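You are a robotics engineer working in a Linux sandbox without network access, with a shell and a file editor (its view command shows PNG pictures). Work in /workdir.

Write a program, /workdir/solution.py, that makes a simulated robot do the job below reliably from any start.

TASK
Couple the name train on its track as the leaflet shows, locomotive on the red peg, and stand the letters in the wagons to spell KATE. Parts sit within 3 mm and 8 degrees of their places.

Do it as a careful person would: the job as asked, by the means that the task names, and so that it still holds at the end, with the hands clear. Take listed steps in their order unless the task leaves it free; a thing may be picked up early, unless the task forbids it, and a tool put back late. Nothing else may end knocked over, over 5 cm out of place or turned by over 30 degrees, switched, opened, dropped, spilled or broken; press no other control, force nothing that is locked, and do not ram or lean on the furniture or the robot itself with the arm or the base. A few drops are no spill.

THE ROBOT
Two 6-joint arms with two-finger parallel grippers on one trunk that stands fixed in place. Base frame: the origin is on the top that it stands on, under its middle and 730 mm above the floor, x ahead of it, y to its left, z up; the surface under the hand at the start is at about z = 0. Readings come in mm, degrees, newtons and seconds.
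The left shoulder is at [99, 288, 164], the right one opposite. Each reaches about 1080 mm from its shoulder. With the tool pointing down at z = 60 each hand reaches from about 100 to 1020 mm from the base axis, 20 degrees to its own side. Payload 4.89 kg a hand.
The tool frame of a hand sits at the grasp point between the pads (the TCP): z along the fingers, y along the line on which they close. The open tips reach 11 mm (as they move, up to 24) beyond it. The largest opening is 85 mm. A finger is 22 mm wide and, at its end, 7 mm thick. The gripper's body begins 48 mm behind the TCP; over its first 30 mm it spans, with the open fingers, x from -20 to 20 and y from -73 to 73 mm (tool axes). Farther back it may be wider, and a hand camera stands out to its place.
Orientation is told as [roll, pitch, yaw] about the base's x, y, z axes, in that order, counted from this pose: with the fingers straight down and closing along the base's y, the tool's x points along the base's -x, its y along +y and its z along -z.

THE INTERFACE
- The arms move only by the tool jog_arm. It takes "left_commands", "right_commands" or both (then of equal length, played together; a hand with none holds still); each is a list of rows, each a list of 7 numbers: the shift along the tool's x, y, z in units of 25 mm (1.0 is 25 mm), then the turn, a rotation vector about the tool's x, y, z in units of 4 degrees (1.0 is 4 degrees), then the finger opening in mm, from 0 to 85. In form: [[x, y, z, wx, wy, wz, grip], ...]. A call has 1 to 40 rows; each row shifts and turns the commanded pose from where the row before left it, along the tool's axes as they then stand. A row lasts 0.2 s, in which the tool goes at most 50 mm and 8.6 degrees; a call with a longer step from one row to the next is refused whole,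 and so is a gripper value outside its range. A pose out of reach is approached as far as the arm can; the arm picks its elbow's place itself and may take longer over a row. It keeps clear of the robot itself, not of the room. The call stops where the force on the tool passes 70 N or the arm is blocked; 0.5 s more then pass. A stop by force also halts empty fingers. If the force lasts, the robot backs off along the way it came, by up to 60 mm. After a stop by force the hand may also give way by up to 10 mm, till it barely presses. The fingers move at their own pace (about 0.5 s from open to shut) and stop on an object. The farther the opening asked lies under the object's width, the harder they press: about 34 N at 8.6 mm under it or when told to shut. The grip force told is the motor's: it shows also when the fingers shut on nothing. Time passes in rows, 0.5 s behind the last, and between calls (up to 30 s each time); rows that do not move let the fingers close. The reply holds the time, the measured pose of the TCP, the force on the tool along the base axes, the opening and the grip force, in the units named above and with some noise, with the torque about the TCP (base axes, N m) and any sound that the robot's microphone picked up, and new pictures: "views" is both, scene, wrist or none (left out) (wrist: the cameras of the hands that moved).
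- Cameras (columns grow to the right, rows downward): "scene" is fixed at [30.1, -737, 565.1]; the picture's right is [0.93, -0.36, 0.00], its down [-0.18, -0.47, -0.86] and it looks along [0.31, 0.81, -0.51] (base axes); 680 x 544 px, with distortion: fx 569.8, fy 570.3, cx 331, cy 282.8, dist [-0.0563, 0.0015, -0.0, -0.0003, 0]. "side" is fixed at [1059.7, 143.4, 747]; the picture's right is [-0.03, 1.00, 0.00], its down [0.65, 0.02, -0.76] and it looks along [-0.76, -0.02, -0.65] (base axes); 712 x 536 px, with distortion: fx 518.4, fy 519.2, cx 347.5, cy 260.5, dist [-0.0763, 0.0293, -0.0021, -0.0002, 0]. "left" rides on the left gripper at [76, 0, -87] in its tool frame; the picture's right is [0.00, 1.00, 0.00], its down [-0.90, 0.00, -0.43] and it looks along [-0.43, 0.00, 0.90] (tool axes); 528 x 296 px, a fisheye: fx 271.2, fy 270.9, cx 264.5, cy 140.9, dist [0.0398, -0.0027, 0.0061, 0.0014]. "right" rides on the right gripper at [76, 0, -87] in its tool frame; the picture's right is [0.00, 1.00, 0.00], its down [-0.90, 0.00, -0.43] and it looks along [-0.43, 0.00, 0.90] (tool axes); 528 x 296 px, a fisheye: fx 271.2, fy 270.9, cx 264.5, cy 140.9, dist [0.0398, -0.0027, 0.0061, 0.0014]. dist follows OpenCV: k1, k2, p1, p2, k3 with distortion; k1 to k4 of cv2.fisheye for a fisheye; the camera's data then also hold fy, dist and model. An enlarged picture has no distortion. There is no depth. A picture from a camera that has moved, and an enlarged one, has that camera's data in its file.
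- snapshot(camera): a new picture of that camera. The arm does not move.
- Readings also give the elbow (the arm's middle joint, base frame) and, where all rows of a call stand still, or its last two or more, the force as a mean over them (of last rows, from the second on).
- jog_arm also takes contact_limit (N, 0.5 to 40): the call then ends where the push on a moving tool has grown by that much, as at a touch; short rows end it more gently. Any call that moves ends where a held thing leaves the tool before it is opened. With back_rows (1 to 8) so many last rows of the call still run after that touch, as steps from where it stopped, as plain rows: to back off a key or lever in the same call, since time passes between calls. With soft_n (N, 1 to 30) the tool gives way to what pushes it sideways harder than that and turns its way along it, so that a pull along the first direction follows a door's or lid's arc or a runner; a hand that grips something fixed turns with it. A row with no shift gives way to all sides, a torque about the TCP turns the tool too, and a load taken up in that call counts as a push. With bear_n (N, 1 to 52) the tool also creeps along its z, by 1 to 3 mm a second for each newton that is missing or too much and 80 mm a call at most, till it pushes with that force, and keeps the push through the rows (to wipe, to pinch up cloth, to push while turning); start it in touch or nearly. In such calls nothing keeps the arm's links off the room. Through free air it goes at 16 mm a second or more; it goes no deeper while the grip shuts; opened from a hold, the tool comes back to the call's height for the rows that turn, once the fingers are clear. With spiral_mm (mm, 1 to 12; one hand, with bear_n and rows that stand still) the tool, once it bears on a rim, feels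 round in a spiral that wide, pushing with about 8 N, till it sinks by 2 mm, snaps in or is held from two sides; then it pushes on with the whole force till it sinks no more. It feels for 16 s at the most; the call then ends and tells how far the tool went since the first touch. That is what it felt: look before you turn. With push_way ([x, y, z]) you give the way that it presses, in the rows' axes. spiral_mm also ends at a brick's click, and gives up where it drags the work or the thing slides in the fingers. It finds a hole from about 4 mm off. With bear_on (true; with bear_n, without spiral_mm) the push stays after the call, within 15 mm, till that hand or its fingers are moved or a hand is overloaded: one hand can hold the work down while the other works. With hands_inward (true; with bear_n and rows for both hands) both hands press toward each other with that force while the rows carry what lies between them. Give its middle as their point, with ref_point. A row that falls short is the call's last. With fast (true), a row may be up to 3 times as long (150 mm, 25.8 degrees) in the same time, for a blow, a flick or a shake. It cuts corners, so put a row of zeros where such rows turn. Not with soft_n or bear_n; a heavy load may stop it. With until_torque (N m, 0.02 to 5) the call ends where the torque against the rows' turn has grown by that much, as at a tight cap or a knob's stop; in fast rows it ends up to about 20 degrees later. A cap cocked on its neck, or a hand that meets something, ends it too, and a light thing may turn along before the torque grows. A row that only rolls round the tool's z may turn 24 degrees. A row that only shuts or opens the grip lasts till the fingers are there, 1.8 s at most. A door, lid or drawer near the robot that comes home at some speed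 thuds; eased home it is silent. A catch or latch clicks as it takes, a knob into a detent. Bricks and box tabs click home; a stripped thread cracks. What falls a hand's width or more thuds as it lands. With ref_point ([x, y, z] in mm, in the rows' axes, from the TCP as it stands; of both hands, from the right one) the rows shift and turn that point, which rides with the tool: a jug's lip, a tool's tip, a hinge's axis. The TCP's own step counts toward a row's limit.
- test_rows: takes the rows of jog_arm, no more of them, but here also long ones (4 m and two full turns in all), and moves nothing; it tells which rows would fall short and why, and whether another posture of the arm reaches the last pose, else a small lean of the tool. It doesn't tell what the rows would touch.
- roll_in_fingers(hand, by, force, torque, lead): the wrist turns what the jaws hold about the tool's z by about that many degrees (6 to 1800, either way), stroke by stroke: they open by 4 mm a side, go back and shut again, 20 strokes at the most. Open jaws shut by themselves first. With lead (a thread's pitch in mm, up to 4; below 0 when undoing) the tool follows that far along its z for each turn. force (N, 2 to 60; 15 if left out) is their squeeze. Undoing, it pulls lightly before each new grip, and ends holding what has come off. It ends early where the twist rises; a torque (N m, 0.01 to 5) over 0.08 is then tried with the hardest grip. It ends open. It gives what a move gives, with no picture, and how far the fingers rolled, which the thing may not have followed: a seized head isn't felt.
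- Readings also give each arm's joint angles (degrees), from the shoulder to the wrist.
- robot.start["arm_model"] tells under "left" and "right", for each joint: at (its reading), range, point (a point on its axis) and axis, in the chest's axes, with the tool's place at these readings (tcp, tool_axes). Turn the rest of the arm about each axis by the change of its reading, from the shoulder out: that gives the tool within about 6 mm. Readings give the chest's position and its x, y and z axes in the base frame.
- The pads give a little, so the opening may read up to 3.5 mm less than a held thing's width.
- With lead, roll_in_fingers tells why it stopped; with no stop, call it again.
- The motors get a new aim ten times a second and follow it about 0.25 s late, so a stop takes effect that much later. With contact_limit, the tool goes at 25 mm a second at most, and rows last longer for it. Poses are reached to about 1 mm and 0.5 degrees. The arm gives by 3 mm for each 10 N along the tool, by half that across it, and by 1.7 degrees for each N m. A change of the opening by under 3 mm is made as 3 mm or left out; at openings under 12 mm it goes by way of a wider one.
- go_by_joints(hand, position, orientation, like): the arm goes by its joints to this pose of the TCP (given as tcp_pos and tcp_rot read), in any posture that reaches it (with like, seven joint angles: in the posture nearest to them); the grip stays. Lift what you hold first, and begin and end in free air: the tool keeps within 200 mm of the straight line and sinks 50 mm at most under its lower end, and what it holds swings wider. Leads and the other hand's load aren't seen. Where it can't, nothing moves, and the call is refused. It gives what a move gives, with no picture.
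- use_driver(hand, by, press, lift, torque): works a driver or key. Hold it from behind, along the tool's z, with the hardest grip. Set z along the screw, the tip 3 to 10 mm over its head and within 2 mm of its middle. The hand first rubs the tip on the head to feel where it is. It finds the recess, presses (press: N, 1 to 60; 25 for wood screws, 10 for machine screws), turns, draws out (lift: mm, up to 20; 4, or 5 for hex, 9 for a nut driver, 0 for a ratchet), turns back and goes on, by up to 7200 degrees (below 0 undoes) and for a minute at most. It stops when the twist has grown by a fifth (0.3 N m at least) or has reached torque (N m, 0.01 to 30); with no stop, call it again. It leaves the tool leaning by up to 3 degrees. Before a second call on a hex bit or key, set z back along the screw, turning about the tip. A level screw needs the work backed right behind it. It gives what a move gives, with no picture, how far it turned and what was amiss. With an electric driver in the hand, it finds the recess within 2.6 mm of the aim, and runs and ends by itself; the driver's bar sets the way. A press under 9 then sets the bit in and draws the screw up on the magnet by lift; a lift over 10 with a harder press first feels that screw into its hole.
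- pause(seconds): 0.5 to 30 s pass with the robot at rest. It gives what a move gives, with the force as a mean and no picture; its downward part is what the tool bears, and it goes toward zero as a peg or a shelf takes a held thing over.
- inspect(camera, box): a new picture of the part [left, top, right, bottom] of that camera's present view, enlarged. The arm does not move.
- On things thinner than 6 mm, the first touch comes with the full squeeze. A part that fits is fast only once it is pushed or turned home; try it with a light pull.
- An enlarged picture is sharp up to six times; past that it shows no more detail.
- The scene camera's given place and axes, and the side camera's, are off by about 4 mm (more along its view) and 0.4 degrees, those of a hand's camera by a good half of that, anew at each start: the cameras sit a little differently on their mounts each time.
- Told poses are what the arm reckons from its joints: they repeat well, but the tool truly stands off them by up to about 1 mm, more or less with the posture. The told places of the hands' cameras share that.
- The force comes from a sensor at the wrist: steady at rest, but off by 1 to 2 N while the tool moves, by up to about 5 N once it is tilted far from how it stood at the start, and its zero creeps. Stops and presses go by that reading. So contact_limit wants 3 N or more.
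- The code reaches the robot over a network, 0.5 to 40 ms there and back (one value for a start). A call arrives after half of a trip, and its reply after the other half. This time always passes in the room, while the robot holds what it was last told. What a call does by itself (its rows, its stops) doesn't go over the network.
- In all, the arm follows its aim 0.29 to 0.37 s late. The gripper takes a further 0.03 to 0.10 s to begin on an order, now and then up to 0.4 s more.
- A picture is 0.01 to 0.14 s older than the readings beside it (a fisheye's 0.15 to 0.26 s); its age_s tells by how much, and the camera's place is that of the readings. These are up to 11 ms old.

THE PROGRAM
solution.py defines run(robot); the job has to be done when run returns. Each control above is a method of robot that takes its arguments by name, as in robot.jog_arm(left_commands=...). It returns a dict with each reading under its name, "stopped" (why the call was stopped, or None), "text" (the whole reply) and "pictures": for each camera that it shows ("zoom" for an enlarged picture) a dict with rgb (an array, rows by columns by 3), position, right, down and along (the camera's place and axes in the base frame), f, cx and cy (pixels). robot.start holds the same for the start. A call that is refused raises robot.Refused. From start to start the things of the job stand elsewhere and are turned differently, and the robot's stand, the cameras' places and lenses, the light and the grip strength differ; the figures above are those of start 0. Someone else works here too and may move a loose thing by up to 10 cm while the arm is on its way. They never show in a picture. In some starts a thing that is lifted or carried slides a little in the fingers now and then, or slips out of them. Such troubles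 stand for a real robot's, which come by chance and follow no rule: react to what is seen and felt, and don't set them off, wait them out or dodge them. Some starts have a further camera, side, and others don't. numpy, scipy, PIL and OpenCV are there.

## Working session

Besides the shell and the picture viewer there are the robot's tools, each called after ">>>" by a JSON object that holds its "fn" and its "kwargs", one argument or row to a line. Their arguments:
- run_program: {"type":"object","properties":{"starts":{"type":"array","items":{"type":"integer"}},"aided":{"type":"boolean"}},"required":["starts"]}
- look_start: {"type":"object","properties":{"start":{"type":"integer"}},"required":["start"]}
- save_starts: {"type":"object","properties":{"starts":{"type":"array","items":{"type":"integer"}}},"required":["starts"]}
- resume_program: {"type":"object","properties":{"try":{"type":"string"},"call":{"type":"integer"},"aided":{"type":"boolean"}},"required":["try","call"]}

Start 0 reads:
time_s: 0.0
left_tcp_pos: [609.6, 443.9, 327.5]
left_tcp_rot: [0.0, 0.0, 0.0]
left_ft_force: [0.0, 0.0, 0.0]
left_moment: [0.0, 0.0, 0.0]
left_gripper_width: 85.2
left_finger_force: 0.0
left_joint angles: [-16.6, 5.7, 0.0, 86.9, 92.5, 90.0, -16.6]
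left_elbow: [102.0, 425.0, 587.1]
right_tcp_pos: [578.5, -164.1, 348.0]
right_tcp_rot: [0.1, 0.0, 0.0]
right_ft_force: [0.0, 0.0, 0.0]
right_moment: [0.0, 0.0, 0.0]
right_gripper_width: 85.2
right_finger_force: 0.0
right_joint angles: [12.9, 9.6, 0.0, 79.4, 89.0, 89.9, 12.9]
right_elbow: [127.1, -397.0, 582.9]
chest position: [-0.1, 0.0, 163.9]
chest axes: [[1.0, -0.0004, 0.0], [0.0004, 1.0, 0.0], [0.0, 0.0, 1.0]]
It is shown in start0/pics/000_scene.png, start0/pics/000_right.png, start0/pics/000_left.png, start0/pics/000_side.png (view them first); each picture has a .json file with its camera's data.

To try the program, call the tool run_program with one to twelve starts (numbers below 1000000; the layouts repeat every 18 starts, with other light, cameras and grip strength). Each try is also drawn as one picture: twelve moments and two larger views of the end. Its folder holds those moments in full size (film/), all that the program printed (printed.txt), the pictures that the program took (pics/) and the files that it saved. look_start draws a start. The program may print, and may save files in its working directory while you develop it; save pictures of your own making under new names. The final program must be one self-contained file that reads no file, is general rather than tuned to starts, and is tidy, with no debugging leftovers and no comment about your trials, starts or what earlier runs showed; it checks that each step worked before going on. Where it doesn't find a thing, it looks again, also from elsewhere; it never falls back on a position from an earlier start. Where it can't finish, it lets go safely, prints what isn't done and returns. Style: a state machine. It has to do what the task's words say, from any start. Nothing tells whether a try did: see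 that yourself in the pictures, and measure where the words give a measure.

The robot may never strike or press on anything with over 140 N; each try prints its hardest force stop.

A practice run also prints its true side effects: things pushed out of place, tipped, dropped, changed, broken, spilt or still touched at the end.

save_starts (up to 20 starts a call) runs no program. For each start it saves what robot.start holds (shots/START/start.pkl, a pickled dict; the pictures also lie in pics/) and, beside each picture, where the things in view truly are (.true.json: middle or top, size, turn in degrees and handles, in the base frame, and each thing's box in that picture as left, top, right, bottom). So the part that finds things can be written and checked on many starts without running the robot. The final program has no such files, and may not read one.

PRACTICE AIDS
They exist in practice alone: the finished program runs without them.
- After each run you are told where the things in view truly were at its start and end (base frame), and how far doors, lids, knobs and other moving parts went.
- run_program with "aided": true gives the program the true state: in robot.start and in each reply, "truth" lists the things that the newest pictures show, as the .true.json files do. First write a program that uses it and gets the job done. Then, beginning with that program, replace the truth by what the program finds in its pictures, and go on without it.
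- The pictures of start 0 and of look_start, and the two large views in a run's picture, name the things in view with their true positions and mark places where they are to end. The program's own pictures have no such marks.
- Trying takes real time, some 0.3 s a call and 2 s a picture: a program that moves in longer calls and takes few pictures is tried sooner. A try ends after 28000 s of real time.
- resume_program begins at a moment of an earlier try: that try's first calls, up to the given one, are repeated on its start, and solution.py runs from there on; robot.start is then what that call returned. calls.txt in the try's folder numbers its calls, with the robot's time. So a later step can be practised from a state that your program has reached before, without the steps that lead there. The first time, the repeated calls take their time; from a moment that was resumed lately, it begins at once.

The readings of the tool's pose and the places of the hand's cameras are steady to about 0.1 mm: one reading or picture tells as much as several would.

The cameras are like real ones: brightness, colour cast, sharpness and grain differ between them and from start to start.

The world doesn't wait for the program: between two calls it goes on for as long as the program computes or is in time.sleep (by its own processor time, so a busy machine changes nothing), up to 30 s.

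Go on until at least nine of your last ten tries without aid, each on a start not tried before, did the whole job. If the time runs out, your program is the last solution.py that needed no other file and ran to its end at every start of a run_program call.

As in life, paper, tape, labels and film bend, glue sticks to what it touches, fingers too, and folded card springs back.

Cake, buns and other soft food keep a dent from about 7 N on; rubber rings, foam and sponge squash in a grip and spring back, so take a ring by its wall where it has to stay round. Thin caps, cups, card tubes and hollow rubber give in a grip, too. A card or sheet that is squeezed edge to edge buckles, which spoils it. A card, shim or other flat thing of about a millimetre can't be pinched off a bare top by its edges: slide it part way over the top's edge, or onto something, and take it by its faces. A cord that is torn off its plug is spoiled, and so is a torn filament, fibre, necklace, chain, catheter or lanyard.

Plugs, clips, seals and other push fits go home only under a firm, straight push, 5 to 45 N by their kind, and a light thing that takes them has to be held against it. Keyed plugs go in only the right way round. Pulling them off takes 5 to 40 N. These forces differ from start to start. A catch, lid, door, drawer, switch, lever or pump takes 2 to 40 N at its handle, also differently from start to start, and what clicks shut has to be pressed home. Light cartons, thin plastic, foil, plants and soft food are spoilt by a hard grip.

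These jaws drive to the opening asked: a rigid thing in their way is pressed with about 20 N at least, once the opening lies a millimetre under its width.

```bash
cd /workdir && ls -laR . | head -50 && cat start0/pics/*.json && nproc && free -g && python3 -c "import cv2, numpy, scipy, PIL; print(cv2.__version__, numpy.__version__, scipy.__version__, PIL.__version__)"; python3 --version; pip list 2>/dev/null
```

```text
.:
total 16
drwxr-xr-x  4 agent agent 4096 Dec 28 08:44 .
drwxr-xr-x 22 root  root  4096 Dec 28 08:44 ..
drwxr-xr-x  2 agent agent 4096 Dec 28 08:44 pics
drwxr-xr-x  3 agent agent 4096 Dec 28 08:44 start0

./pics:
total 8
drwxr-xr-x 2 agent agent 4096 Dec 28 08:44 .
drwxr-xr-x 4 agent agent 4096 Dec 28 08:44 ..

./start0:
total 12
drwxr-xr-x 3 agent agent 4096 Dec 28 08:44 .
drwxr-xr-x 4 agent agent 4096 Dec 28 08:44 ..
drwxr-xr-x 2 agent agent 4096 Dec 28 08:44 pics

./start0/pics:
total 1528
drwxr-xr-x 2 agent agent   4096 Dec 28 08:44 .
drwxr-xr-x 3 agent agent   4096 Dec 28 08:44 ..
-rw-r--r-- 1 agent agent    268 Jan  1  1970 000_left.json
-rw-r--r-- 1 agent agent 202688 Jan  1  1970 000_left.png
-rw-r--r-- 1 agent agent    269 Jan  1  1970 000_right.json
-rw-r--r-- 1 agent agent 236098 Jan  1  1970 000_right.png
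-rw-r--r-- 1 agent agent    271 Jan  1  1970 000_scene.json
-rw-r--r-- 1 agent agent 487991 Jan  1  1970 000_scene.png
-rw-r--r-- 1 agent agent    275 Jan  1  1970 000_side.json
-rw-r--r-- 1 agent agent 602601 Jan  1  1970 000_side.png
{"position": [534.5, 442.9, 415.1], "right": [0.0004, 1.0, 0.0007], "down": [0.9028, -0.0006, 0.4301], "along": [0.4301, 0.0004, -0.9028], "f": 271.2, "cx": 264.5, "cy": 140.9, "fy": 270.9, "dist": [0.0398, -0.0027, 0.0061, 0.0014], "model": "fisheye", "age_s": 0.213}{"position": [503.5, -163.9, 434.7], "right": [0.0009, 1.0, 0.0015], "down": [0.9027, -0.0015, 0.4303], "along": [0.4303, 0.0009, -0.9027], "f": 271.2, "cx": 264.5, "cy": 140.9, "fy": 270.9, "dist": [0.0398, -0.0027, 0.0061, 0.0014], "model": "fisheye", "age_s": 0.233}{"position": [30.1, -737.0, 565.1], "right": [0.9344, -0.3562, 0.0], "down": [-0.1806, -0.4737, -0.862], "along": [0.3071, 0.8054, -0.5069], "f": 569.8, "cx": 331.0, "cy": 282.8, "fy": 570.3, "dist": [-0.0563, 0.0015, -0.0, -0.0003, 0], "model": "radial", "age_s": 0.018}{"position": [1059.7, 143.4, 747.0], "right": [-0.0277, 0.9996, 0.0], "down": [0.6541, 0.0182, -0.7562], "along": [-0.7559, -0.021, -0.6543], "f": 518.4, "cx": 347.5, "cy": 260.5, "fy": 519.2, "dist": [-0.0763, 0.0293, -0.0021, -0.0002, 0], "model": "radial", "age_s": 0.039}2
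               total        used        free      shared  buff/cache   available
Mem:               3           0           3           0           0           3
Swap:              0           0           0
4.12.0 2.3.5 1.16.1 12.3.0
Python 3.13.15
```

View /workdir/start0/pics/000_scene.png

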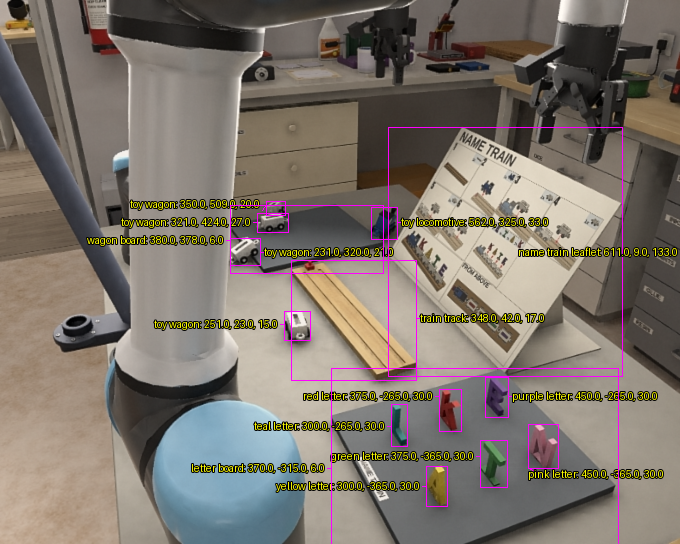

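View /workdir/start0/pics/000_right.png

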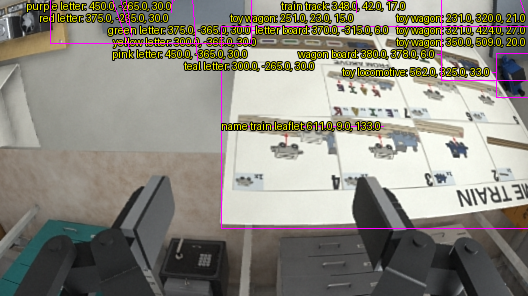

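View /workdir/start0/pics/000_left.png

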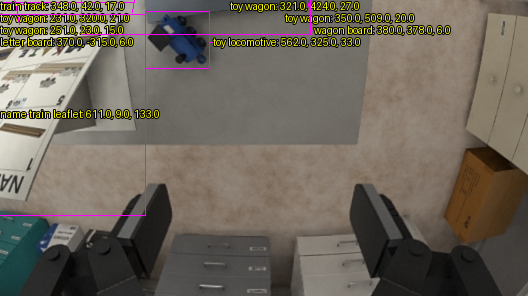

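View /workdir/start0/pics/000_side.png

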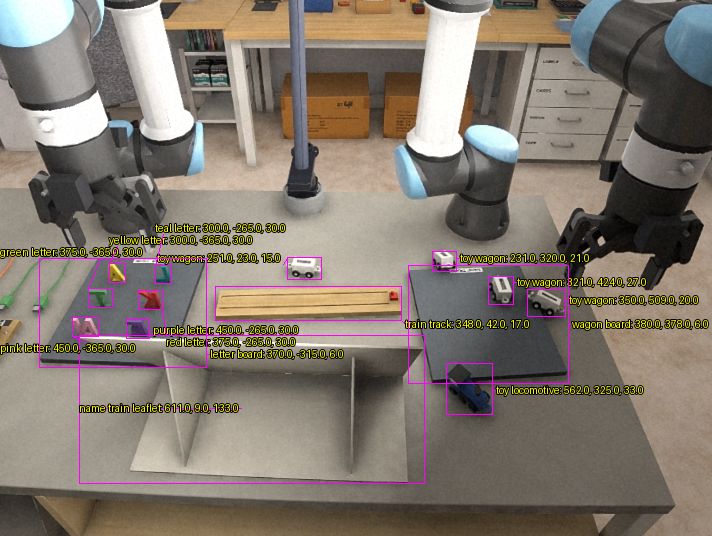

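>>> {"fn": "save_starts", "kwargs": {
  "starts": [0,1,2,3,4,5,6,7,8,9,10,11,12,13,14,15,16,17]
}}

```text
shots/0: start.pkl, pics/000_scene.true.json, pics/000_right.true.json, pics/000_left.true.json, pics/000_side.true.json
shots/1: start.pkl, pics/000_scene.true.json, pics/000_right.true.json, pics/000_left.true.json, pics/000_side.true.json
shots/2: start.pkl, pics/000_scene.true.json, pics/000_right.true.json, pics/000_left.true.json, pics/000_side.true.json
shots/3: start.pkl, pics/000_scene.true.json, pics/000_right.true.json, pics/000_left.true.json, pics/000_side.true.json
shots/4: start.pkl, pics/000_scene.true.json, pics/000_right.true.json, pics/000_left.true.json, pics/000_side.true.json
shots/5: start.pkl, pics/000_scene.true.json, pics/000_right.true.json, pics/000_left.true.json, pics/000_side.true.json
shots/6: start.pkl, pics/000_scene.true.json, pics/000_right.true.json, pics/000_left.true.json, pics/000_side.true.json
shots/7: start.pkl, pics/000_scene.true.json, pics/000_right.true.json, pics/000_left.true.json, pics/000_side.true.json
shots/8: start.pkl, pics/000_scene.true.json, pics/000_right.true.json, pics/000_left.true.json, pics/000_side.true.json
shots/9: start.pkl, pics/000_scene.true.json, pics/000_right.true.json, pics/000_left.true.json, pics/000_side.true.json
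shots/10: start.pkl, pics/000_scene.true.json, pics/000_right.true.json, pics/000_left.true.json, pics/000_side.true.json
shots/11: start.pkl, pics/000_scene.true.json, pics/000_right.true.json, pics/000_left.true.json, pics/000_side.true.json
shots/12: start.pkl, pics/000_scene.true.json, pics/000_right.true.json, pics/000_left.true.json, pics/000_side.true.json
shots/13: start.pkl, pics/000_scene.true.json, pics/000_right.true.json, pics/000_left.true.json, pics/000_side.true.json
shots/14: start.pkl, pics/000_scene.true.json, pics/000_right.true.json, pics/000_left.true.json, pics/000_side.true.json
shots/15: start.pkl, pics/000_scene.true.json, pics/000_right.true.json, pics/000_left.true.json, pics/000_side.true.json
shots/16: start.pkl, pics/000_scene.true.json, pics/000_right.true.json, pics/000_left.true.json, pics/000_side.true.json
shots/17: start.pkl, pics/000_scene.true.json, pics/000_right.true.json, pics/000_left.true.json, pics/000_side.true.json
```

```bash
cd /workdir && ls -R shots/0 shots/1; cat shots/0/pics/000_side.true.json; echo; python3 -c "
import pickle
d=pickle.load(open('shots/0/start.pkl','rb'))
for k,v in d.items():
    if k=='pictures':
        for c,p in v.items():
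            print(c,{kk:(vv if kk!='rgb' else vv.shape) for kk,vv in p.items()})
    else: print(k,repr(v))
"
```

```text
shots/0:
pics
start.pkl

shots/0/pics:
000_left.json
000_left.png
000_left.true.json
000_right.json
000_right.png
000_right.true.json
000_scene.json
000_scene.png
000_scene.true.json
000_side.json
000_side.png
000_side.true.json

shots/1:
pics
start.pkl

shots/1/pics:
000_left.json
000_left.png
000_left.true.json
000_right.json
000_right.png
000_right.true.json
000_scene.json
000_scene.png
000_scene.true.json
000_side.json
000_side.png
000_side.true.json
{"time_s": 0.0, "things": [{"name": "train track", "centre": [348.0, 42.0, 17.0], "size": [360.0, 70.0, 33.0], "yaw": -86.0, "tilt": 0, "foot_top_z": [0.0, 33.0], "box": [215, 286, 401, 320]}, {"name": "toy locomotive", "centre": [562.0, 325.0, 33.0], "size": [94.0, 37.0, 57.0], "yaw": -141.0, "tilt": 18, "foot_top_z": [-1.0, 66.0], "box": [446, 363, 492, 414]}, {"name": "toy wagon", "centre": [231.0, 320.0, 21.0], "size": [74.0, 37.0, 30.0], "yaw": -168.0, "tilt": 24, "foot_top_z": [-7.0, 50.0], "box": [432, 251, 456, 271]}, {"name": "toy wagon", "centre": [321.0, 424.0, 27.0], "size": [74.0, 37.0, 30.0], "yaw": -177.0, "tilt": 0, "foot_top_z": [12.0, 42.0], "box": [488, 276, 513, 304]}, {"name": "toy wagon", "centre": [350.0, 509.0, 20.0], "size": [74.0, 37.0, 30.0], "yaw": -120.0, "tilt": 16, "foot_top_z": [-4.0, 45.0], "box": [527, 289, 565, 316]}, {"name": "toy wagon", "centre": [251.0, 23.0, 15.0], "size": [74.0, 37.0, 30.0], "yaw": 83.0, "tilt": 0, "foot_top_z": [0.0, 30.0], "box": [287, 257, 321, 279]}, {"name": "purple letter", "centre": [450.0, -265.0, 30.0], "size": [30.0, 8.0, 51.0], "yaw": -90.0, "tilt": 0, "foot_top_z": [4.0, 55.0], "box": [126, 319, 149, 338]}, {"name": "red letter", "centre":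 [375.0, -265.0, 30.0], "size": [34.0, 8.0, 51.0], "yaw": -90.0, "tilt": 0, "foot_top_z": [4.0, 55.0], "box": [138, 290, 162, 309]}, {"name": "green letter", "centre": [375.0, -365.0, 30.0], "size": [34.0, 8.0, 51.0], "yaw": -90.0, "tilt": 0, "foot_top_z": [4.0, 55.0], "box": [88, 288, 112, 307]}, {"name": "yellow letter", "centre": [300.0, -365.0, 30.0], "size": [34.0, 8.0, 51.0], "yaw": -90.0, "tilt": 0, "foot_top_z": [4.0, 55.0], "box": [109, 263, 125, 282]}, {"name": "name train leaflet", "centre": [611.0, 9.0, 133.0], "size": [420.0, 193.0, 265.0], "yaw": -90.0, "tilt": 0, "foot_top_z": [0.0, 265.0], "box": [79, 335, 424, 483]}, {"name": "pink letter", "centre": [450.0, -365.0, 30.0], "size": [34.0, 8.0, 51.0], "yaw": -90.0, "tilt": 0, "foot_top_z": [4.0, 55.0], "box": [72, 317, 98, 336]}, {"name": "wagon board", "centre": [380.0, 378.0, 6.0], "size": [240.0, 280.0, 12.0], "yaw": -85.0, "tilt": 0, "foot_top_z": [0.0, 12.0], "box": [408, 265, 568, 383]}, {"name": "letter board", "centre": [370.0, -315.0, 6.0], "size": [240.0, 280.0, 12.0], "yaw": -90.0, "tilt": 0, "foot_top_z": [0.0, 12.0], "box": [39, 258, 206, 367]}, {"name": "teal letter", "centre": [300.0, -265.0, 30.0], "size": [30.0, 8.0, 51.0], "yaw": -90.0, "tilt": 0, "foot_top_z": [4.0, 55.0], "box": [155, 265, 171, 283]}]}
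stopped None
text 'time_s: 0.0\nleft_tcp_pos: [609.6, 443.9, 327.5]\nleft_tcp_rot: [0.0, 0.0, 0.0]\nleft_ft_force: [0.0, 0.0, 0.0]\nleft_moment: [0.0, 0.0, 0.0]\nleft_gripper_width: 85.2\nleft_finger_force: 0.0\nleft_joint angles: [-16.6, 5.7, 0.0, 86.9, 92.5, 90.0, -16.6]\nleft_elbow: [102.0, 425.0, 587.1]\nright_tcp_pos: [578.5, -164.1, 348.0]\nright_tcp_rot: [0.1, 0.0, 0.0]\nright_ft_force: [0.0, 0.0, 0.0]\nright_moment: [0.0, 0.0, 0.0]\nright_gripper_width: 85.2\nright_finger_force: 0.0\nright_joint angles: [12.9, 9.6, 0.0, 79.4, 89.0, 89.9, 12.9]\nright_elbow: [127.1, -397.0, 582.9]\nchest position: [-0.1, 0.0, 163.9]\nchest axes: [[1.0, -0.0004, 0.0], [0.0004, 1.0, 0.0], [0.0, 0.0, 1.0]]'
time_s 0.0
left_tcp_pos [609.6, 443.9, 327.5]
left_tcp_rot [0.0, 0.0, 0.0]
left_ft_force [0.0, 0.0, 0.0]
left_moment [0.0, 0.0, 0.0]
left_gripper_width 85.2
left_finger_force 0.0
left_joint angles [-16.6, 5.7, 0.0, 86.9, 92.5, 90.0, -16.6]
left_elbow [102.0, 425.0, 587.1]
right_tcp_pos [578.5, -164.1, 348.0]
right_tcp_rot [0.1, 0.0, 0.0]
right_ft_force [0.0, 0.0, 0.0]
right_moment [0.0, 0.0, 0.0]
right_gripper_width 85.2
right_finger_force 0.0
right_joint angles [12.9, 9.6, 0.0, 79.4, 89.0, 89.9, 12.9]
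right_elbow [127.1, -397.0, 582.9]
chest position [-0.1, 0.0, 163.9]
chest axes [[1.0, -0.0004, 0.0], [0.0004, 1.0, 0.0], [0.0, 0.0, 1.0]]
scene {'position': array([  30.1, -737. ,  565.1]), 'right': array([ 0.9344, -0.3562,  0.    ]), 'down': array([-0.1806, -0.4737, -0.862 ]), 'along': array([ 0.3071,  0.8054, -0.5069]), 'f': 569.8, 'cx': 331.0, 'cy': 282.8, 'fy': 570.3, 'dist': array([-0.0563,  0.0015, -0.    , -0.0003,  0.    ]), 'model': 'radial', 'age_s': 0.018, 'rgb': (544, 680, 3)}
right {'position': array([ 503.5, -163.9,  434.7]), 'right': array([9.0e-04, 1.0e+00, 1.5e-03]), 'down': array([ 0.9027, -0.0015,  0.4303]), 'along': array([ 4.303e-01,  9.000e-04, -9.027e-01]), 'f': 271.2, 'cx': 264.5, 'cy': 140.9, 'fy': 270.9, 'dist': array([ 0.0398, -0.0027,  0.0061,  0.0014]), 'model': 'fisheye', 'age_s': 0.233, 'rgb': (296, 528, 3)}
left {'position': array([534.5, 442.9, 415.1]), 'right': array([4.e-04, 1.e+00, 7.e-04]), 'down': array([ 9.028e-01, -6.000e-04,  4.301e-01]), 'along': array([ 4.301e-01,  4.000e-04, -9.028e-01]), 'f': 271.2, 'cx': 264.5, 'cy': 140.9, 'fy': 270.9, 'dist': array([ 0.0398, -0.0027,  0.0061,  0.0014]), 'model': 'fisheye', 'age_s': 0.213, 'rgb': (296, 528, 3)}
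side {'position': array([1059.7,  143.4,  747. ]), 'right': array([-0.0277,  0.9996,  0.    ]), 'down': array([ 0.6541,  0.0182, -0.7562]), 'along': array([-0.7559, -0.021 , -0.6543]), 'f': 518.4, 'cx': 347.5, 'cy': 260.5, 'fy': 519.2, 'dist': array([-0.0763,  0.0293, -0.0021, -0.0002,  0.    ]), 'model': 'radial', 'age_s': 0.039, 'rgb': (536, 712, 3)}
arm_model {'left': {'at': [-16.59, 5.68, 0.0, 86.86, 92.5, 90.03, -16.58], 'range': [[-170.0, 170.0], [-95.0, 112.0], [0.0, 0.0], [2.0, 164.0], [-66.0, 273.0], [-170.0, 170.0], [-175.0, 175.0]], 'point': [[60.0, 420.0, 0.0], [99.4, 287.7, 0.0], [99.4, 287.7, 0.0], [102.3, 425.3, 423.0], [477.6, 537.1, 405.6], [513.9, 415.4, 405.6], [609.6, 444.0, 305.6]], 'axis': [[0.0, 0.0, -1.0], [-0.2855, 0.9584, 0.0], [0.0, 0.0, 0.0], [-0.2855, 0.9584, 0.0], [0.2855, -0.9584, 0.0], [0.9584, 0.2855, -0.0005], [0.0006, -0.0003, 1.0]], 'slides': [False, False, False, False, False, False, False], 'tcp': [609.5, 444.0, 163.5], 'tool_axes': [[-1.0, -0.0001, 0.0006], [-0.0001, 1.0, 0.0003], [-0.0006, 0.0003, -1.0]]}, 'right': {'at': [12.85, 9.6, 0.0, 79.4, 88.99, 89.89, 12.88], 'range': [[-170.0, 170.0], [-95.0, 112.0], [0.0, 0.0], [2.0, 164.0], [-66.0, 273.0], [-170.0, 170.0], [-175.0, 175.0]], 'point': [[60.0, -420.0, 0.0], [29.3, -285.5, 0.0], [29.3, -285.5, 0.0], [127.5, -397.4, 419.1], [509.6, -310.2, 425.9], [481.4, -186.4, 425.9], [578.8, -164.0, 325.9]], 'axis': [[0.0, 0.0, 1.0], [-0.2225, 0.9749, 0.0], [0.0, 0.0, 0.0], [-0.2225, 0.9749, 0.0], [0.2225, -0.9749, 0.0], [-0.9749, -0.2225, 0.0002], [-0.0006, 0.0017, -1.0]], 'slides': [False, False, False, False, False, False, False], 'tcp': [578.7, -163.7, 183.9], 'tool_axes': [[-1.0, 0.0004, 0.0006], [0.0004, 1.0, 0.0017], [-0.0006, 0.0017, -1.0]]}}
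```

```bash
cd /workdir && mkdir -p dev && cat > dev/summ.py <<'EOF'
import pickle, json, glob, sys
for s in map(int, sys.argv[1:]):
    d=pickle.load(open(f'shots/{s}/start.pkl','rb'))
    things={}
    for f in glob.glob(f'shots/{s}/pics/*.true.json'):
        for t in json.load(open(f))['things']:
            things[(t['name'],tuple(t['centre']))]=t
    print('---',s,list(d['pictures']),d['left_tcp_pos'],d['left_tcp_rot'],d['right_tcp_pos'],d['right_tcp_rot'],d['chest position'], 'scene',d['pictures']['scene']['position'])
    for k in sorted(things):
        t=things[k]
        print('  ',t['name'],[int(x) for x in t['centre']],[int(x) for x in t['size']],int(t['yaw']),t['tilt'], {kk:v for kk,v in t.items() if kk not in('name','centre','size','yaw','tilt','foot_top_z','box')} or '')
EOF
python3 dev/summ.py 0 1 2 3 4 5 6 7 8
```

```text
--- 0 ['scene', 'right', 'left', 'side'] [609.6, 443.9, 327.5] [0.0, 0.0, 0.0] [578.5, -164.1, 348.0] [0.1, 0.0, 0.0] [-0.1, 0.0, 163.9] scene [  30.1 -737.   565.1]
   green letter [375, -365, 30] [34, 8, 51] -90 0 
   letter board [370, -315, 6] [240, 280, 12] -90 0 
   name train leaflet [611, 9, 133] [420, 193, 265] -90 0 
   pink letter [450, -365, 30] [34, 8, 51] -90 0 
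   purple letter [450, -265, 30] [30, 8, 51] -90 0 
   red letter [375, -265, 30] [34, 8, 51] -90 0 
   teal letter [300, -265, 30] [30, 8, 51] -90 0 
   toy locomotive [562, 325, 33] [94, 37, 57] -141 18 
   toy wagon [231, 320, 21] [74, 37, 30] -168 24 
   toy wagon [251, 23, 15] [74, 37, 30] 83 0 
   toy wagon [321, 424, 27] [74, 37, 30] -177 0 
   toy wagon [350, 509, 20] [74, 37, 30] -120 16 
   train track [348, 42, 17] [360, 70, 33] -86 0 
   wagon board [380, 378, 6] [240, 280, 12] -85 0 
   yellow letter [300, -365, 30] [34, 8, 51] -90 0 
--- 1 ['scene', 'right', 'left', 'side'] [551.6, 104.5, 281.2] [0.0, 0.0, 0.0] [516.3, -392.5, 263.8] [0.0, 0.0, 0.0] [-0.0, -0.1, 163.9] scene [-112.  1138.5  589.9]
   green lead plug [369, -602, 7] [18, 14, 47] -90 90 
   green letter [375, -465, 30] [34, 8, 51] -90 0 
   letter board [370, -415, 6] [240, 280, 12] -90 0 
   name train leaflet [623, -98, 133] [420, 193, 265] -90 0 
   pink letter [450, -465, 30] [34, 8, 51] -90 0 
   purple letter [450, -365, 30] [30, 8, 51] -90 0 
   red letter [375, -365, 30] [34, 8, 51] -90 0 
   teal letter [300, -365, 30] [30, 8, 51] -90 0 
   toy locomotive [436, 221, 41] [94, 37, 57] -149 0 
   toy wagon [248, 63, 15] [74, 37, 30] -49 0 
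   toy wagon [251, 364, 27] [74, 37, 30] 148 0 
   toy wagon [273, 258, 27] [74, 37, 30] 41 0 
   toy wagon [466, 365, 27] [74, 37, 30] 97 0 
   train track [395, -65, 17] [360, 70, 33] -92 0 
   wagon board [372, 271, 6] [240, 280, 12] -95 0 
   yellow letter [300, -465, 30] [34, 8, 51] -90 0 
--- 2 ['scene', 'right', 'left', 'side'] [554.1, 83.8, 341.9] [0.0, 0.1, -0.1] [606.7, -367.1, 243.2] [-0.2, -0.1, 0.0] [-0.1, -0.0, 164.1] scene [ 53.6 843.3 485.8]
   green lead plug [369, -602, 7] [18, 14, 47] -90 90 
   green letter [375, -465, 30] [34, 8, 51] -90 0 
   letter board [370, -415, 6] [240, 280, 12] -90 0 
   name train leaflet [613, -62, 133] [420, 193, 265] -91 0 
   pink letter [450, -465, 30] [34, 8, 51] -90 0 
   purple letter [450, -365, 30] [30, 8, 51] -90 0 
   red letter [375, -365, 30] [34, 8, 51] -90 0 
   teal letter [300, -365, 30] [30, 8, 51] -90 0 
   toy locomotive [470, 247, 41] [94, 37, 57] 17 0 
   toy wagon [210, 138, 20] [74, 37, 30] -75 21 
   toy wagon [253, 373, 20] [74, 37, 30] -136 20 
   toy wagon [304, 204, 27] [74, 37, 30] 135 0 
   toy wagon [353, 318, 27] [74, 37, 30] -43 0 
   train track [391, -80, 17] [360, 70, 33] -96 0 
   wagon board [354, 245, 6] [240, 280, 12] -87 0 
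   yellow letter [300, -465, 30] [34, 8, 51] -90 0 
--- 3 ['scene', 'right', 'left', 'side'] [544.7, 134.9, 320.0] [0.0, 0.0, -0.1] [599.3, -256.2, 331.7] [0.1, 0.0, -0.2] [0.0, -0.0, 163.9] scene [288.9 966.7 580.1]
   green letter [314, -415, 30] [34, 8, 51] -84 0 
   name train leaflet [567, -82, 133] [420, 193, 265] -91 0 
   pink letter [388, -408, 30] [34, 8, 51] -84 0 
   purple letter [378, -308, 30] [30, 8, 51] -84 0 
   red letter [304, -315, 30] [34, 8, 51] -84 0 
   toy locomotive [333, 526, 17] [94, 37, 57] 169 96 
   toy wagon [152, 87, 15] [74, 37, 30] -26 0 
   toy wagon [152, 171, 15] [74, 37, 30] 90 0 
   toy wagon [171, 280, 20] [74, 37, 30] -1 25 
   toy wagon [258, 358, 27] [74, 37, 30] -99 0 
   train track [346, -15, 17] [360, 70, 33] 82 0 
   wagon board [327, 316, 6] [240, 280, 12] -93 0 
   yellow letter [239, -422, 30] [34, 8, 51] -84 0 
--- 4 ['scene', 'right', 'left', 'side'] [443.5, 519.3, 269.0] [0.0, 0.0, 0.0] [584.3, -416.4, 242.6] [0.0, 0.0, 0.0] [0.1, -0.1, 164.0] scene [632.8 897.2 457.1]
   green lead plug [369, -602, 7] [18, 14, 47] -90 90 
   green letter [375, -465, 30] [34, 8, 51] -90 0 
   letter board [370, -415, 6] [240, 280, 12] -90 0 
   name train leaflet [614, -86, 133] [420, 193, 265] -91 0 
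   pink letter [450, -465, 30] [34, 8, 51] -90 0 
   purple letter [450, -365, 30] [30, 8, 51] -90 0 
   red letter [375, -365, 30] [34, 8, 51] -90 0 
   teal letter [300, -365, 30] [30, 8, 51] -90 0 
   toy locomotive [505, 281, 34] [94, 37, 57] -37 16 
   toy wagon [181, 355, 20] [74, 37, 30] -67 19 
   toy wagon [298, 352, 27] [74, 37, 30] -84 0 
   toy wagon [390, 361, 27] [74, 37, 30] 104 0 
   toy wagon [463, 138, 16] [74, 37, 30] 88 5 
   train track [337, -134, 17] [360, 70, 33] 41 0 
   wagon board [337, 272, 6] [240, 280, 12] -80 0 
   yellow letter [300, -465, 30] [34, 8, 51] -90 0 
--- 5 ['scene', 'right', 'left', 'side'] [643.0, 207.2, 247.5] [0.0, 0.0, 0.0] [606.7, -459.4, 297.7] [0.0, 0.0, -0.1] [0.0, 0.0, 164.0] scene [ 540.2 1268.6  625.9]
   green lead plug [369, -678, 7] [18, 14, 47] -90 90 
   green lead plug [369, -602, 7] [18, 14, 47] -90 90 
   green letter [357, -462, 30] [34, 8, 51] -91 0 
   letter board [353, -412, 6] [240, 280, 12] -91 0 
   name train leaflet [618, -109, 133] [420, 193, 265] -89 0 
   pink letter [432, -463, 30] [34, 8, 51] -91 0 
   purple letter [435, -364, 30] [30, 8, 51] -91 0 
   red letter [360, -362, 30] [34, 8, 51] -91 0 
   toy locomotive [492, 450, 17] [94, 37, 57] -168 96 
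   toy wagon [247, 312, 20] [74, 37, 30] -74 21 
   toy wagon [322, 300, 27] [74, 37, 30] 111 0 
   toy wagon [454, 168, 27] [74, 37, 30] -3 0 
   toy wagon [500, 256, 27] [74, 37, 30] 123 0 
   train track [340, -83, 17] [360, 70, 33] -95 0 
   wagon board [394, 259, 6] [240, 280, 12] -90 0 
   yellow letter [282, -460, 30] [34, 8, 51] -91 0 
--- 6 ['scene', 'right', 'left', 'side'] [367.8, 854.2, 296.0] [-0.1, -0.1, 0.0] [581.2, -169.3, 313.1] [0.0, 0.1, 0.0] [-0.1, -0.1, 164.0] scene [ 727.1 1205.1  370.5]
   green letter [375, -315, 30] [34, 8, 51] -90 0 
   letter board [370, -265, 6] [240, 280, 12] -90 0 
   name train leaflet [620, 58, 133] [420, 193, 265] -91 0 
   pink letter [450, -315, 30] [34, 8, 51] -90 0 
   purple letter [450, -215, 30] [30, 8, 51] -90 0 
   red letter [375, -215, 30] [34, 8, 51] -90 0 
   teal letter [300, -215, 30] [30, 8, 51] -90 0 
   toy locomotive [467, 520, 41] [94, 37, 57] 129 0 
   toy wagon [214, 181, 15] [74, 37, 30] 152 0 
   toy wagon [240, 432, 20] [74, 37, 30] -87 21 
   toy wagon [307, 504, 27] [74, 37, 30] -97 0 
   toy wagon [434, 378, 27] [74, 37, 30] 128 0 
   train track [356, 85, 17] [360, 70, 33] -84 0 
   yellow letter [300, -315, 30] [34, 8, 51] -90 0 
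--- 7 ['scene', 'right', 'left', 'side'] [516.5, 218.6, 344.1] [-0.1, -0.1, 0.0] [593.8, -271.8, 319.0] [-0.1, 0.1, 0.0] [0.1, 0.0, 163.9] scene [ 46.1 858.8 504.7]
   green letter [365, -461, 30] [34, 8, 51] -91 0 
   letter board [361, -411, 6] [240, 280, 12] -91 0 
   name train leaflet [621, -73, 133] [420, 193, 265] -90 0 
   pink letter [440, -463, 30] [34, 8, 51] -91 0 
   purple letter [443, -363, 30] [30, 8, 51] -91 0 
   red letter [368, -361, 30] [34, 8, 51] -91 0 
   teal letter [293, -360, 30] [30, 8, 51] -91 0 
   toy locomotive [469, 43, 29] [94, 37, 57] -87 0 
   toy wagon [229, 385, 27] [74, 37, 30] 66 0 
   toy wagon [284, -71, 15] [74, 37, 30] 0 0 
   toy wagon [300, 204, 27] [74, 37, 30] 39 0 
   toy wagon [359, 409, 21] [74, 37, 30] 140 19 
   train track [370, -90, 17] [360, 70, 33] -90 0 
   wagon board [336, 279, 6] [240, 280, 12] -89 0 
   yellow letter [290, -459, 30] [34, 8, 51] -91 0 
--- 8 ['scene', 'right', 'left', 'side'] [626.9, 335.3, 268.4] [0.0, 0.0, 0.0] [607.9, -290.5, 303.1] [0.0, -0.1, -0.1] [0.1, 0.2, 164.1] scene [  -31.3 -1043.3   679. ]
   green lead plug [369, -502, 7] [18, 14, 47] -90 90 
   green letter [375, -365, 30] [34, 8, 51] -90 0 
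   letter board [370, -315, 6] [240, 280, 12] -90 0 
   name train leaflet [621, 31, 133] [420, 193, 265] -90 0 
   pink letter [450, -365, 30] [34, 8, 51] -90 0 
   purple letter [450, -265, 30] [30, 8, 51] -90 0 
   red letter [375, -265, 30] [34, 8, 51] -90 0 
   teal letter [300, -265, 30] [30, 8, 51] -90 0 
   toy locomotive [266, 49, 29] [94, 37, 57] -21 0 
   toy wagon [223, 202, 15] [74, 37, 30] -85 0 
   toy wagon [370, 272, 27] [74, 37, 30] -29 0 
   toy wagon [403, 499, 15] [74, 37, 30] -39 0 
   toy wagon [451, 402, 27] [74, 37, 30] -164 0 
   train track [399, 15, 17] [360, 70, 33] -87 0 
   wagon board [368, 349, 6] [240, 280, 12] -91 0 
   yellow letter [300, -365, 30] [34, 8, 51] -90 0 
```

```bash
cd /workdir && python3 - <<'EOF'
import pickle, numpy as np, cv2
ims=[]
for s in range(18):
    d=pickle.load(open(f'shots/{s}/start.pkl','rb'))
    im=d['pictures']['scene']['rgb'][:,:,::-1].copy()
    print(s, im.shape, {k:v['rgb'].shape for k,v in d['pictures'].items()}, d['pictures']['left']['f'], d['pictures']['left']['model'])
    im=cv2.resize(im,(640,500))
    cv2.putText(im,str(s),(10,30),0,1,(0,255,255),2)
    ims.append(im)
for k in range(2):
    cv2.imwrite(f'dev/m{k}.png',np.vstack([np.hstack(ims[k*9+i*3:k*9+i*3+3]) for i in range(3)]))
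EOF
```

```text
0 (544, 680, 3) {'scene': (544, 680, 3), 'right': (296, 528, 3), 'left': (296, 528, 3), 'side': (536, 712, 3)} 271.2 fisheye
1 (544, 680, 3) {'scene': (544, 680, 3), 'right': (296, 528, 3), 'left': (296, 528, 3), 'side': (536, 712, 3)} 271.2 fisheye
2 (544, 680, 3) {'scene': (544, 680, 3), 'right': (296, 528, 3), 'left': (296, 528, 3), 'side': (536, 712, 3)} 271.2 fisheye
3 (544, 680, 3) {'scene': (544, 680, 3), 'right': (296, 528, 3), 'left': (296, 528, 3), 'side': (536, 712, 3)} 271.2 fisheye
4 (544, 680, 3) {'scene': (544, 680, 3), 'right': (296, 528, 3), 'left': (296, 528, 3), 'side': (536, 712, 3)} 271.2 fisheye
5 (544, 680, 3) {'scene': (544, 680, 3), 'right': (296, 528, 3), 'left': (296, 528, 3), 'side': (536, 712, 3)} 271.2 fisheye
6 (544, 680, 3) {'scene': (544, 680, 3), 'right': (296, 528, 3), 'left': (296, 528, 3), 'side': (536, 712, 3)} 271.2 fisheye
7 (544, 680, 3) {'scene': (544, 680, 3), 'right': (296, 528, 3), 'left': (296, 528, 3), 'side': (536, 712, 3)} 271.2 fisheye
8 (544, 680, 3) {'scene': (544, 680, 3), 'right': (296, 528, 3), 'left': (296, 528, 3), 'side': (536, 712, 3)} 271.2 fisheye
9 (544, 680, 3) {'scene': (544, 680, 3), 'right': (296, 528, 3), 'left': (296, 528, 3), 'side': (536, 712, 3)} 271.2 fisheye
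10 (544, 680, 3) {'scene': (544, 680, 3), 'right': (296, 528, 3), 'left': (296, 528, 3), 'side': (536, 712, 3)} 271.2 fisheye
11 (544, 680, 3) {'scene': (544, 680, 3), 'right': (296, 528, 3), 'left': (296, 528, 3), 'side': (536, 712, 3)} 271.2 fisheye
12 (544, 680, 3) {'scene': (544, 680, 3), 'right': (296, 528, 3), 'left': (296, 528, 3), 'side': (536, 712, 3)} 271.2 fisheye
13 (544, 680, 3) {'scene': (544, 680, 3), 'right': (296, 528, 3), 'left': (296, 528, 3), 'side': (536, 712, 3)} 271.2 fisheye
14 (544, 680, 3) {'scene': (544, 680, 3), 'right': (296, 528, 3), 'left': (296, 528, 3), 'side': (536, 712, 3)} 271.2 fisheye
15 (544, 680, 3) {'scene': (544, 680, 3), 'right': (296, 528, 3), 'left': (296, 528, 3), 'side': (536, 712, 3)} 271.2 fisheye
16 (544, 680, 3) {'scene': (544, 680, 3), 'right': (296, 528, 3), 'left': (296, 528, 3), 'side': (536, 712, 3)} 271.2 fisheye
17 (544, 680, 3) {'scene': (544, 680, 3), 'right': (296, 528, 3), 'left': (296, 528, 3), 'side': (536, 712, 3)} 271.2 fisheye
```

```bash
cd /workdir && python3 dev/summ.py 9 10 11 12 13 14 15 16 17 | grep -v "lead plug"
```

```text
--- 9 ['scene', 'right', 'left', 'side'] [558.8, 50.6, 274.6] [0.0, 0.0, 0.0] [497.4, -501.1, 322.5] [0.1, -0.1, 0.0] [0.1, -0.0, 164.0] scene [-20.7 845.2 576.3]
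   green letter [325, -465, 30] [34, 8, 51] -90 0 
   letter board [320, -415, 6] [240, 280, 12] -90 0 
   name train leaflet [560, -90, 133] [420, 193, 265] -90 0 
   pink letter [400, -465, 30] [34, 8, 51] -90 0 
   purple letter [400, -365, 30] [30, 8, 51] -90 0 
   red letter [325, -365, 30] [34, 8, 51] -90 0 
   teal letter [250, -365, 30] [30, 8, 51] -90 0 
   toy locomotive [138, 219, 33] [94, 37, 57] 27 21 
   toy wagon [185, 100, 15] [74, 37, 30] -144 0 
   toy wagon [206, 321, 27] [74, 37, 30] -148 0 
   toy wagon [347, 404, 15] [74, 37, 30] 158 0 
   toy wagon [505, 215, 15] [74, 37, 30] 83 0 
   train track [315, -75, 17] [360, 70, 33] -83 0 
   yellow letter [250, -465, 30] [34, 8, 51] -90 0 
--- 10 ['scene', 'right', 'left', 'side'] [560.4, 16.5, 317.9] [0.0, 0.1, 0.0] [572.5, -431.0, 290.9] [0.0, 0.0, 0.0] [0.0, -0.1, 164.0] scene [-21.9 825.8 525.6]
   green letter [325, -465, 30] [34, 8, 51] -90 0 
   letter board [320, -415, 6] [240, 280, 12] -90 0 
   name train leaflet [566, -106, 133] [420, 193, 265] -90 0 
   pink letter [400, -465, 30] [34, 8, 51] -90 0 
   purple letter [400, -365, 30] [30, 8, 51] -90 0 
   red letter [325, -365, 30] [34, 8, 51] -90 0 
   teal letter [250, -365, 30] [30, 8, 51] -90 0 
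   toy locomotive [403, 44, 29] [94, 37, 57] 75 0 
   toy wagon [177, 359, 20] [74, 37, 30] 53 21 
   toy wagon [188, 65, 15] [74, 37, 30] -51 0 
   toy wagon [313, 343, 27] [74, 37, 30] -92 0 
   toy wagon [333, 184, 27] [74, 37, 30] 30 0 
   train track [306, -90, 17] [360, 70, 33] -85 0 
   yellow letter [250, -465, 30] [34, 8, 51] -90 0 
--- 11 ['scene', 'right', 'left', 'side'] [546.0, 129.5, 297.4] [0.0, 0.0, 0.0] [634.2, -300.5, 276.0] [0.0, -0.1, -0.1] [-0.2, -0.1, 164.1] scene [ 55.7 892.5 325.7]
   green letter [375, -415, 30] [34, 8, 51] -90 0 
   letter board [370, -365, 6] [240, 280, 12] -90 0 
   name train leaflet [610, -40, 133] [420, 193, 265] -90 0 
   pink letter [450, -415, 30] [34, 8, 51] -90 0 
   purple letter [450, -315, 30] [30, 8, 51] -90 0 
   red letter [375, -315, 30] [34, 8, 51] -90 0 
   teal letter [300, -315, 30] [30, 8, 51] -90 0 
   toy locomotive [460, 281, 41] [94, 37, 57] -118 0 
   toy wagon [214, 255, 15] [74, 37, 30] -120 0 
   toy wagon [252, 130, 15] [74, 37, 30] -9 0 
   toy wagon [460, 73, 15] [74, 37, 30] -60 0 
   toy wagon [493, 378, 27] [74, 37, 30] -17 0 
   train track [363, -39, 17] [360, 70, 33] -87 0 
   wagon board [381, 330, 6] [240, 280, 12] -86 0 
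   yellow letter [300, -415, 30] [34, 8, 51] -90 0 
--- 12 ['scene', 'right', 'left', 'side'] [631.7, 125.2, 247.4] [0.0, -0.1, 0.0] [505.8, -242.8, 337.5] [0.1, -0.1, -0.1] [-0.1, -0.1, 163.9] scene [ 34.1 890.8 402. ]
   green letter [325, -415, 30] [34, 8, 51] -90 0 
   letter board [320, -365, 6] [240, 280, 12] -90 0 
   name train leaflet [560, -40, 133] [420, 193, 265] -90 0 
   pink letter [400, -415, 30] [34, 8, 51] -90 0 
   purple letter [400, -315, 30] [30, 8, 51] -90 0 
   red letter [325, -315, 30] [34, 8, 51] -90 0 
   teal letter [250, -315, 30] [30, 8, 51] -90 0 
   toy locomotive [385, 269, 41] [94, 37, 57] 151 0 
   toy wagon [160, 64, 15] [74, 37, 30] -42 0 
   toy wagon [178, 282, 20] [74, 37, 30] 29 17 
   toy wagon [210, 186, 20] [74, 37, 30] 4 21 
   toy wagon [502, 377, 16] [74, 37, 30] -147 5 
   train track [301, -34, 17] [360, 70, 33] -97 0 
   wagon board [334, 315, 6] [240, 280, 12] -86 0 
   yellow letter [250, -415, 30] [34, 8, 51] -90 0 
--- 13 ['scene', 'right', 'left', 'side'] [651.1, 260.8, 240.7] [0.0, 0.0, 0.0] [602.4, -299.1, 305.6] [0.0, 0.0, -0.1] [-0.2, 0.0, 164.0] scene [ 73.1 907.5 524.8]
   green letter [375, -415, 30] [34, 8, 51] -90 0 
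   letter board [370, -365, 6] [240, 280, 12] -90 0 
   name train leaflet [620, -43, 133] [420, 193, 265] -91 0 
   pink letter [450, -415, 30] [34, 8, 51] -90 0 
   purple letter [450, -315, 30] [30, 8, 51] -90 0 
   red letter [375, -315, 30] [34, 8, 51] -90 0 
   teal letter [300, -315, 30] [30, 8, 51] -90 0 
   toy locomotive [228, 63, 29] [94, 37, 57] -85 0 
   toy wagon [248, 416, 20] [74, 37, 30] -66 18 
   toy wagon [268, 254, 21] [74, 37, 30] -73 21 
   toy wagon [485, 463, 21] [74, 37, 30] 64 23 
   toy wagon [507, 333, 27] [74, 37, 30] 159 0 
   train track [367, -23, 17] [360, 70, 33] -96 0 
   wagon board [399, 324, 6] [240, 280, 12] -83 0 
   yellow letter [300, -415, 30] [34, 8, 51] -90 0 
--- 14 ['scene', 'right', 'left', 'side'] [575.5, 336.3, 303.6] [0.0, 0.0, 0.0] [543.1, -139.9, 241.7] [0.0, 0.0, 0.0] [0.0, -0.1, 164.0] scene [250.4 962.2 437.2]
   green letter [375, -365, 30] [34, 8, 51] -90 0 
   letter board [370, -315, 6] [240, 280, 12] -90 0 
   name train leaflet [621, -8, 133] [420, 193, 265] -90 0 
   pink letter [450, -365, 30] [34, 8, 51] -90 0 
   purple letter [450, -265, 30] [30, 8, 51] -90 0 
   red letter [375, -265, 30] [34, 8, 51] -90 0 
   teal letter [300, -265, 30] [30, 8, 51] -90 0 
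   toy locomotive [541, 328, 17] [94, 37, 57] 28 96 
   toy wagon [211, 426, 21] [74, 37, 30] 179 24 
   toy wagon [212, 237, 16] [74, 37, 30] 79 6 
   toy wagon [312, 332, 27] [74, 37, 30] -120 0 
   toy wagon [366, 473, 27] [74, 37, 30] -31 0 
   train track [396, 8, 17] [360, 70, 33] -94 0 
   wagon board [355, 374, 6] [240, 280, 12] -94 0 
   yellow letter [300, -365, 30] [34, 8, 51] -90 0 
--- 15 ['scene', 'right', 'left', 'side'] [560.7, 220.2, 291.5] [0.0, -0.1, -0.1] [630.4, -265.0, 300.4] [0.0, 0.0, -0.1] [-0.1, 0.1, 164.0] scene [ 23.1 845.5 523.5]
   green letter [325, -365, 30] [34, 8, 51] -90 0 
   letter board [320, -315, 6] [240, 280, 12] -90 0 
   name train leaflet [560, 10, 133] [420, 193, 265] -90 0 
   pink letter [400, -365, 30] [34, 8, 51] -90 0 
   purple letter [400, -265, 30] [30, 8, 51] -90 0 
   red letter [325, -265, 30] [34, 8, 51] -90 0 
   toy locomotive [492, 300, 29] [94, 37, 57] 94 0 
   toy wagon [167, 89, 15] [74, 37, 30] -19 0 
   toy wagon [176, 305, 20] [74, 37, 30] 85 21 
   toy wagon [294, 402, 27] [74, 37, 30] 83 0 
   toy wagon [423, 338, 27] [74, 37, 30] -71 0 
   train track [303, 10, 17] [360, 70, 33] -89 0 
   wagon board [320, 335, 6] [240, 280, 12] -90 0 
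   yellow letter [250, -365, 30] [34, 8, 51] -90 0 
--- 16 ['scene', 'right', 'left', 'side'] [527.5, 281.8, 274.7] [0.0, 0.0, 0.0] [617.8, -262.9, 304.8] [0.0, 0.0, -0.1] [-0.1, -0.2, 164.1] scene [194.1 975.2 545.6]
   green letter [375, -365, 30] [34, 8, 51] -90 0 
   letter board [370, -315, 6] [240, 280, 12] -90 0 
   name train leaflet [610, 10, 133] [420, 193, 265] -90 0 
   pink letter [450, -365, 30] [34, 8, 51] -90 0 
   purple letter [450, -265, 30] [30, 8, 51] -90 0 
   red letter [375, -265, 30] [34, 8, 51] -90 0 
   teal letter [300, -265, 30] [30, 8, 51] -90 0 
   toy locomotive [432, 523, 29] [94, 37, 57] 5 0 
   toy wagon [206, 363, 15] [74, 37, 30] -93 0 
   toy wagon [244, -27, 15] [74, 37, 30] 71 0 
   toy wagon [294, 497, 20] [74, 37, 30] -167 21 
   toy wagon [415, 311, 27] [74, 37, 30] -156 0 
   train track [358, 31, 17] [360, 70, 33] -88 0 
   wagon board [394, 368, 6] [240, 280, 12] -82 0 
   yellow letter [300, -365, 30] [34, 8, 51] -90 0 
--- 17 ['scene', 'right', 'left', 'side'] [541.4, 317.5, 281.2] [0.1, 0.0, -0.1] [618.0, -212.8, 290.3] [0.0, 0.0, -0.1] [0.0, -0.1, 164.0] scene [ 55.8 928.1 398.4]
   green letter [375, -365, 30] [34, 8, 51] -90 0 
   letter board [370, -315, 6] [240, 280, 12] -90 0 
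   name train leaflet [619, 0, 133] [420, 193, 265] -90 0 
   pink letter [450, -365, 30] [34, 8, 51] -90 0 
   purple letter [450, -265, 30] [30, 8, 51] -90 0 
   red letter [375, -265, 30] [34, 8, 51] -90 0 
   teal letter [300, -265, 30] [30, 8, 51] -90 0 
   toy locomotive [415, 314, 41] [94, 37, 57] 12 0 
   toy wagon [209, 312, 21] [74, 37, 30] -97 22 
   toy wagon [240, 423, 27] [74, 37, 30] 151 0 
   toy wagon [393, 442, 27] [74, 37, 30] 98 0 
   toy wagon [560, 284, 15] [74, 37, 30] 149 0 
   train track [358, 32, 17] [360, 70, 33] -65 0 
   wagon board [345, 363, 6] [240, 280, 12] -88 0 
   yellow letter [300, -365, 30] [34, 8, 51] -90 0 
```

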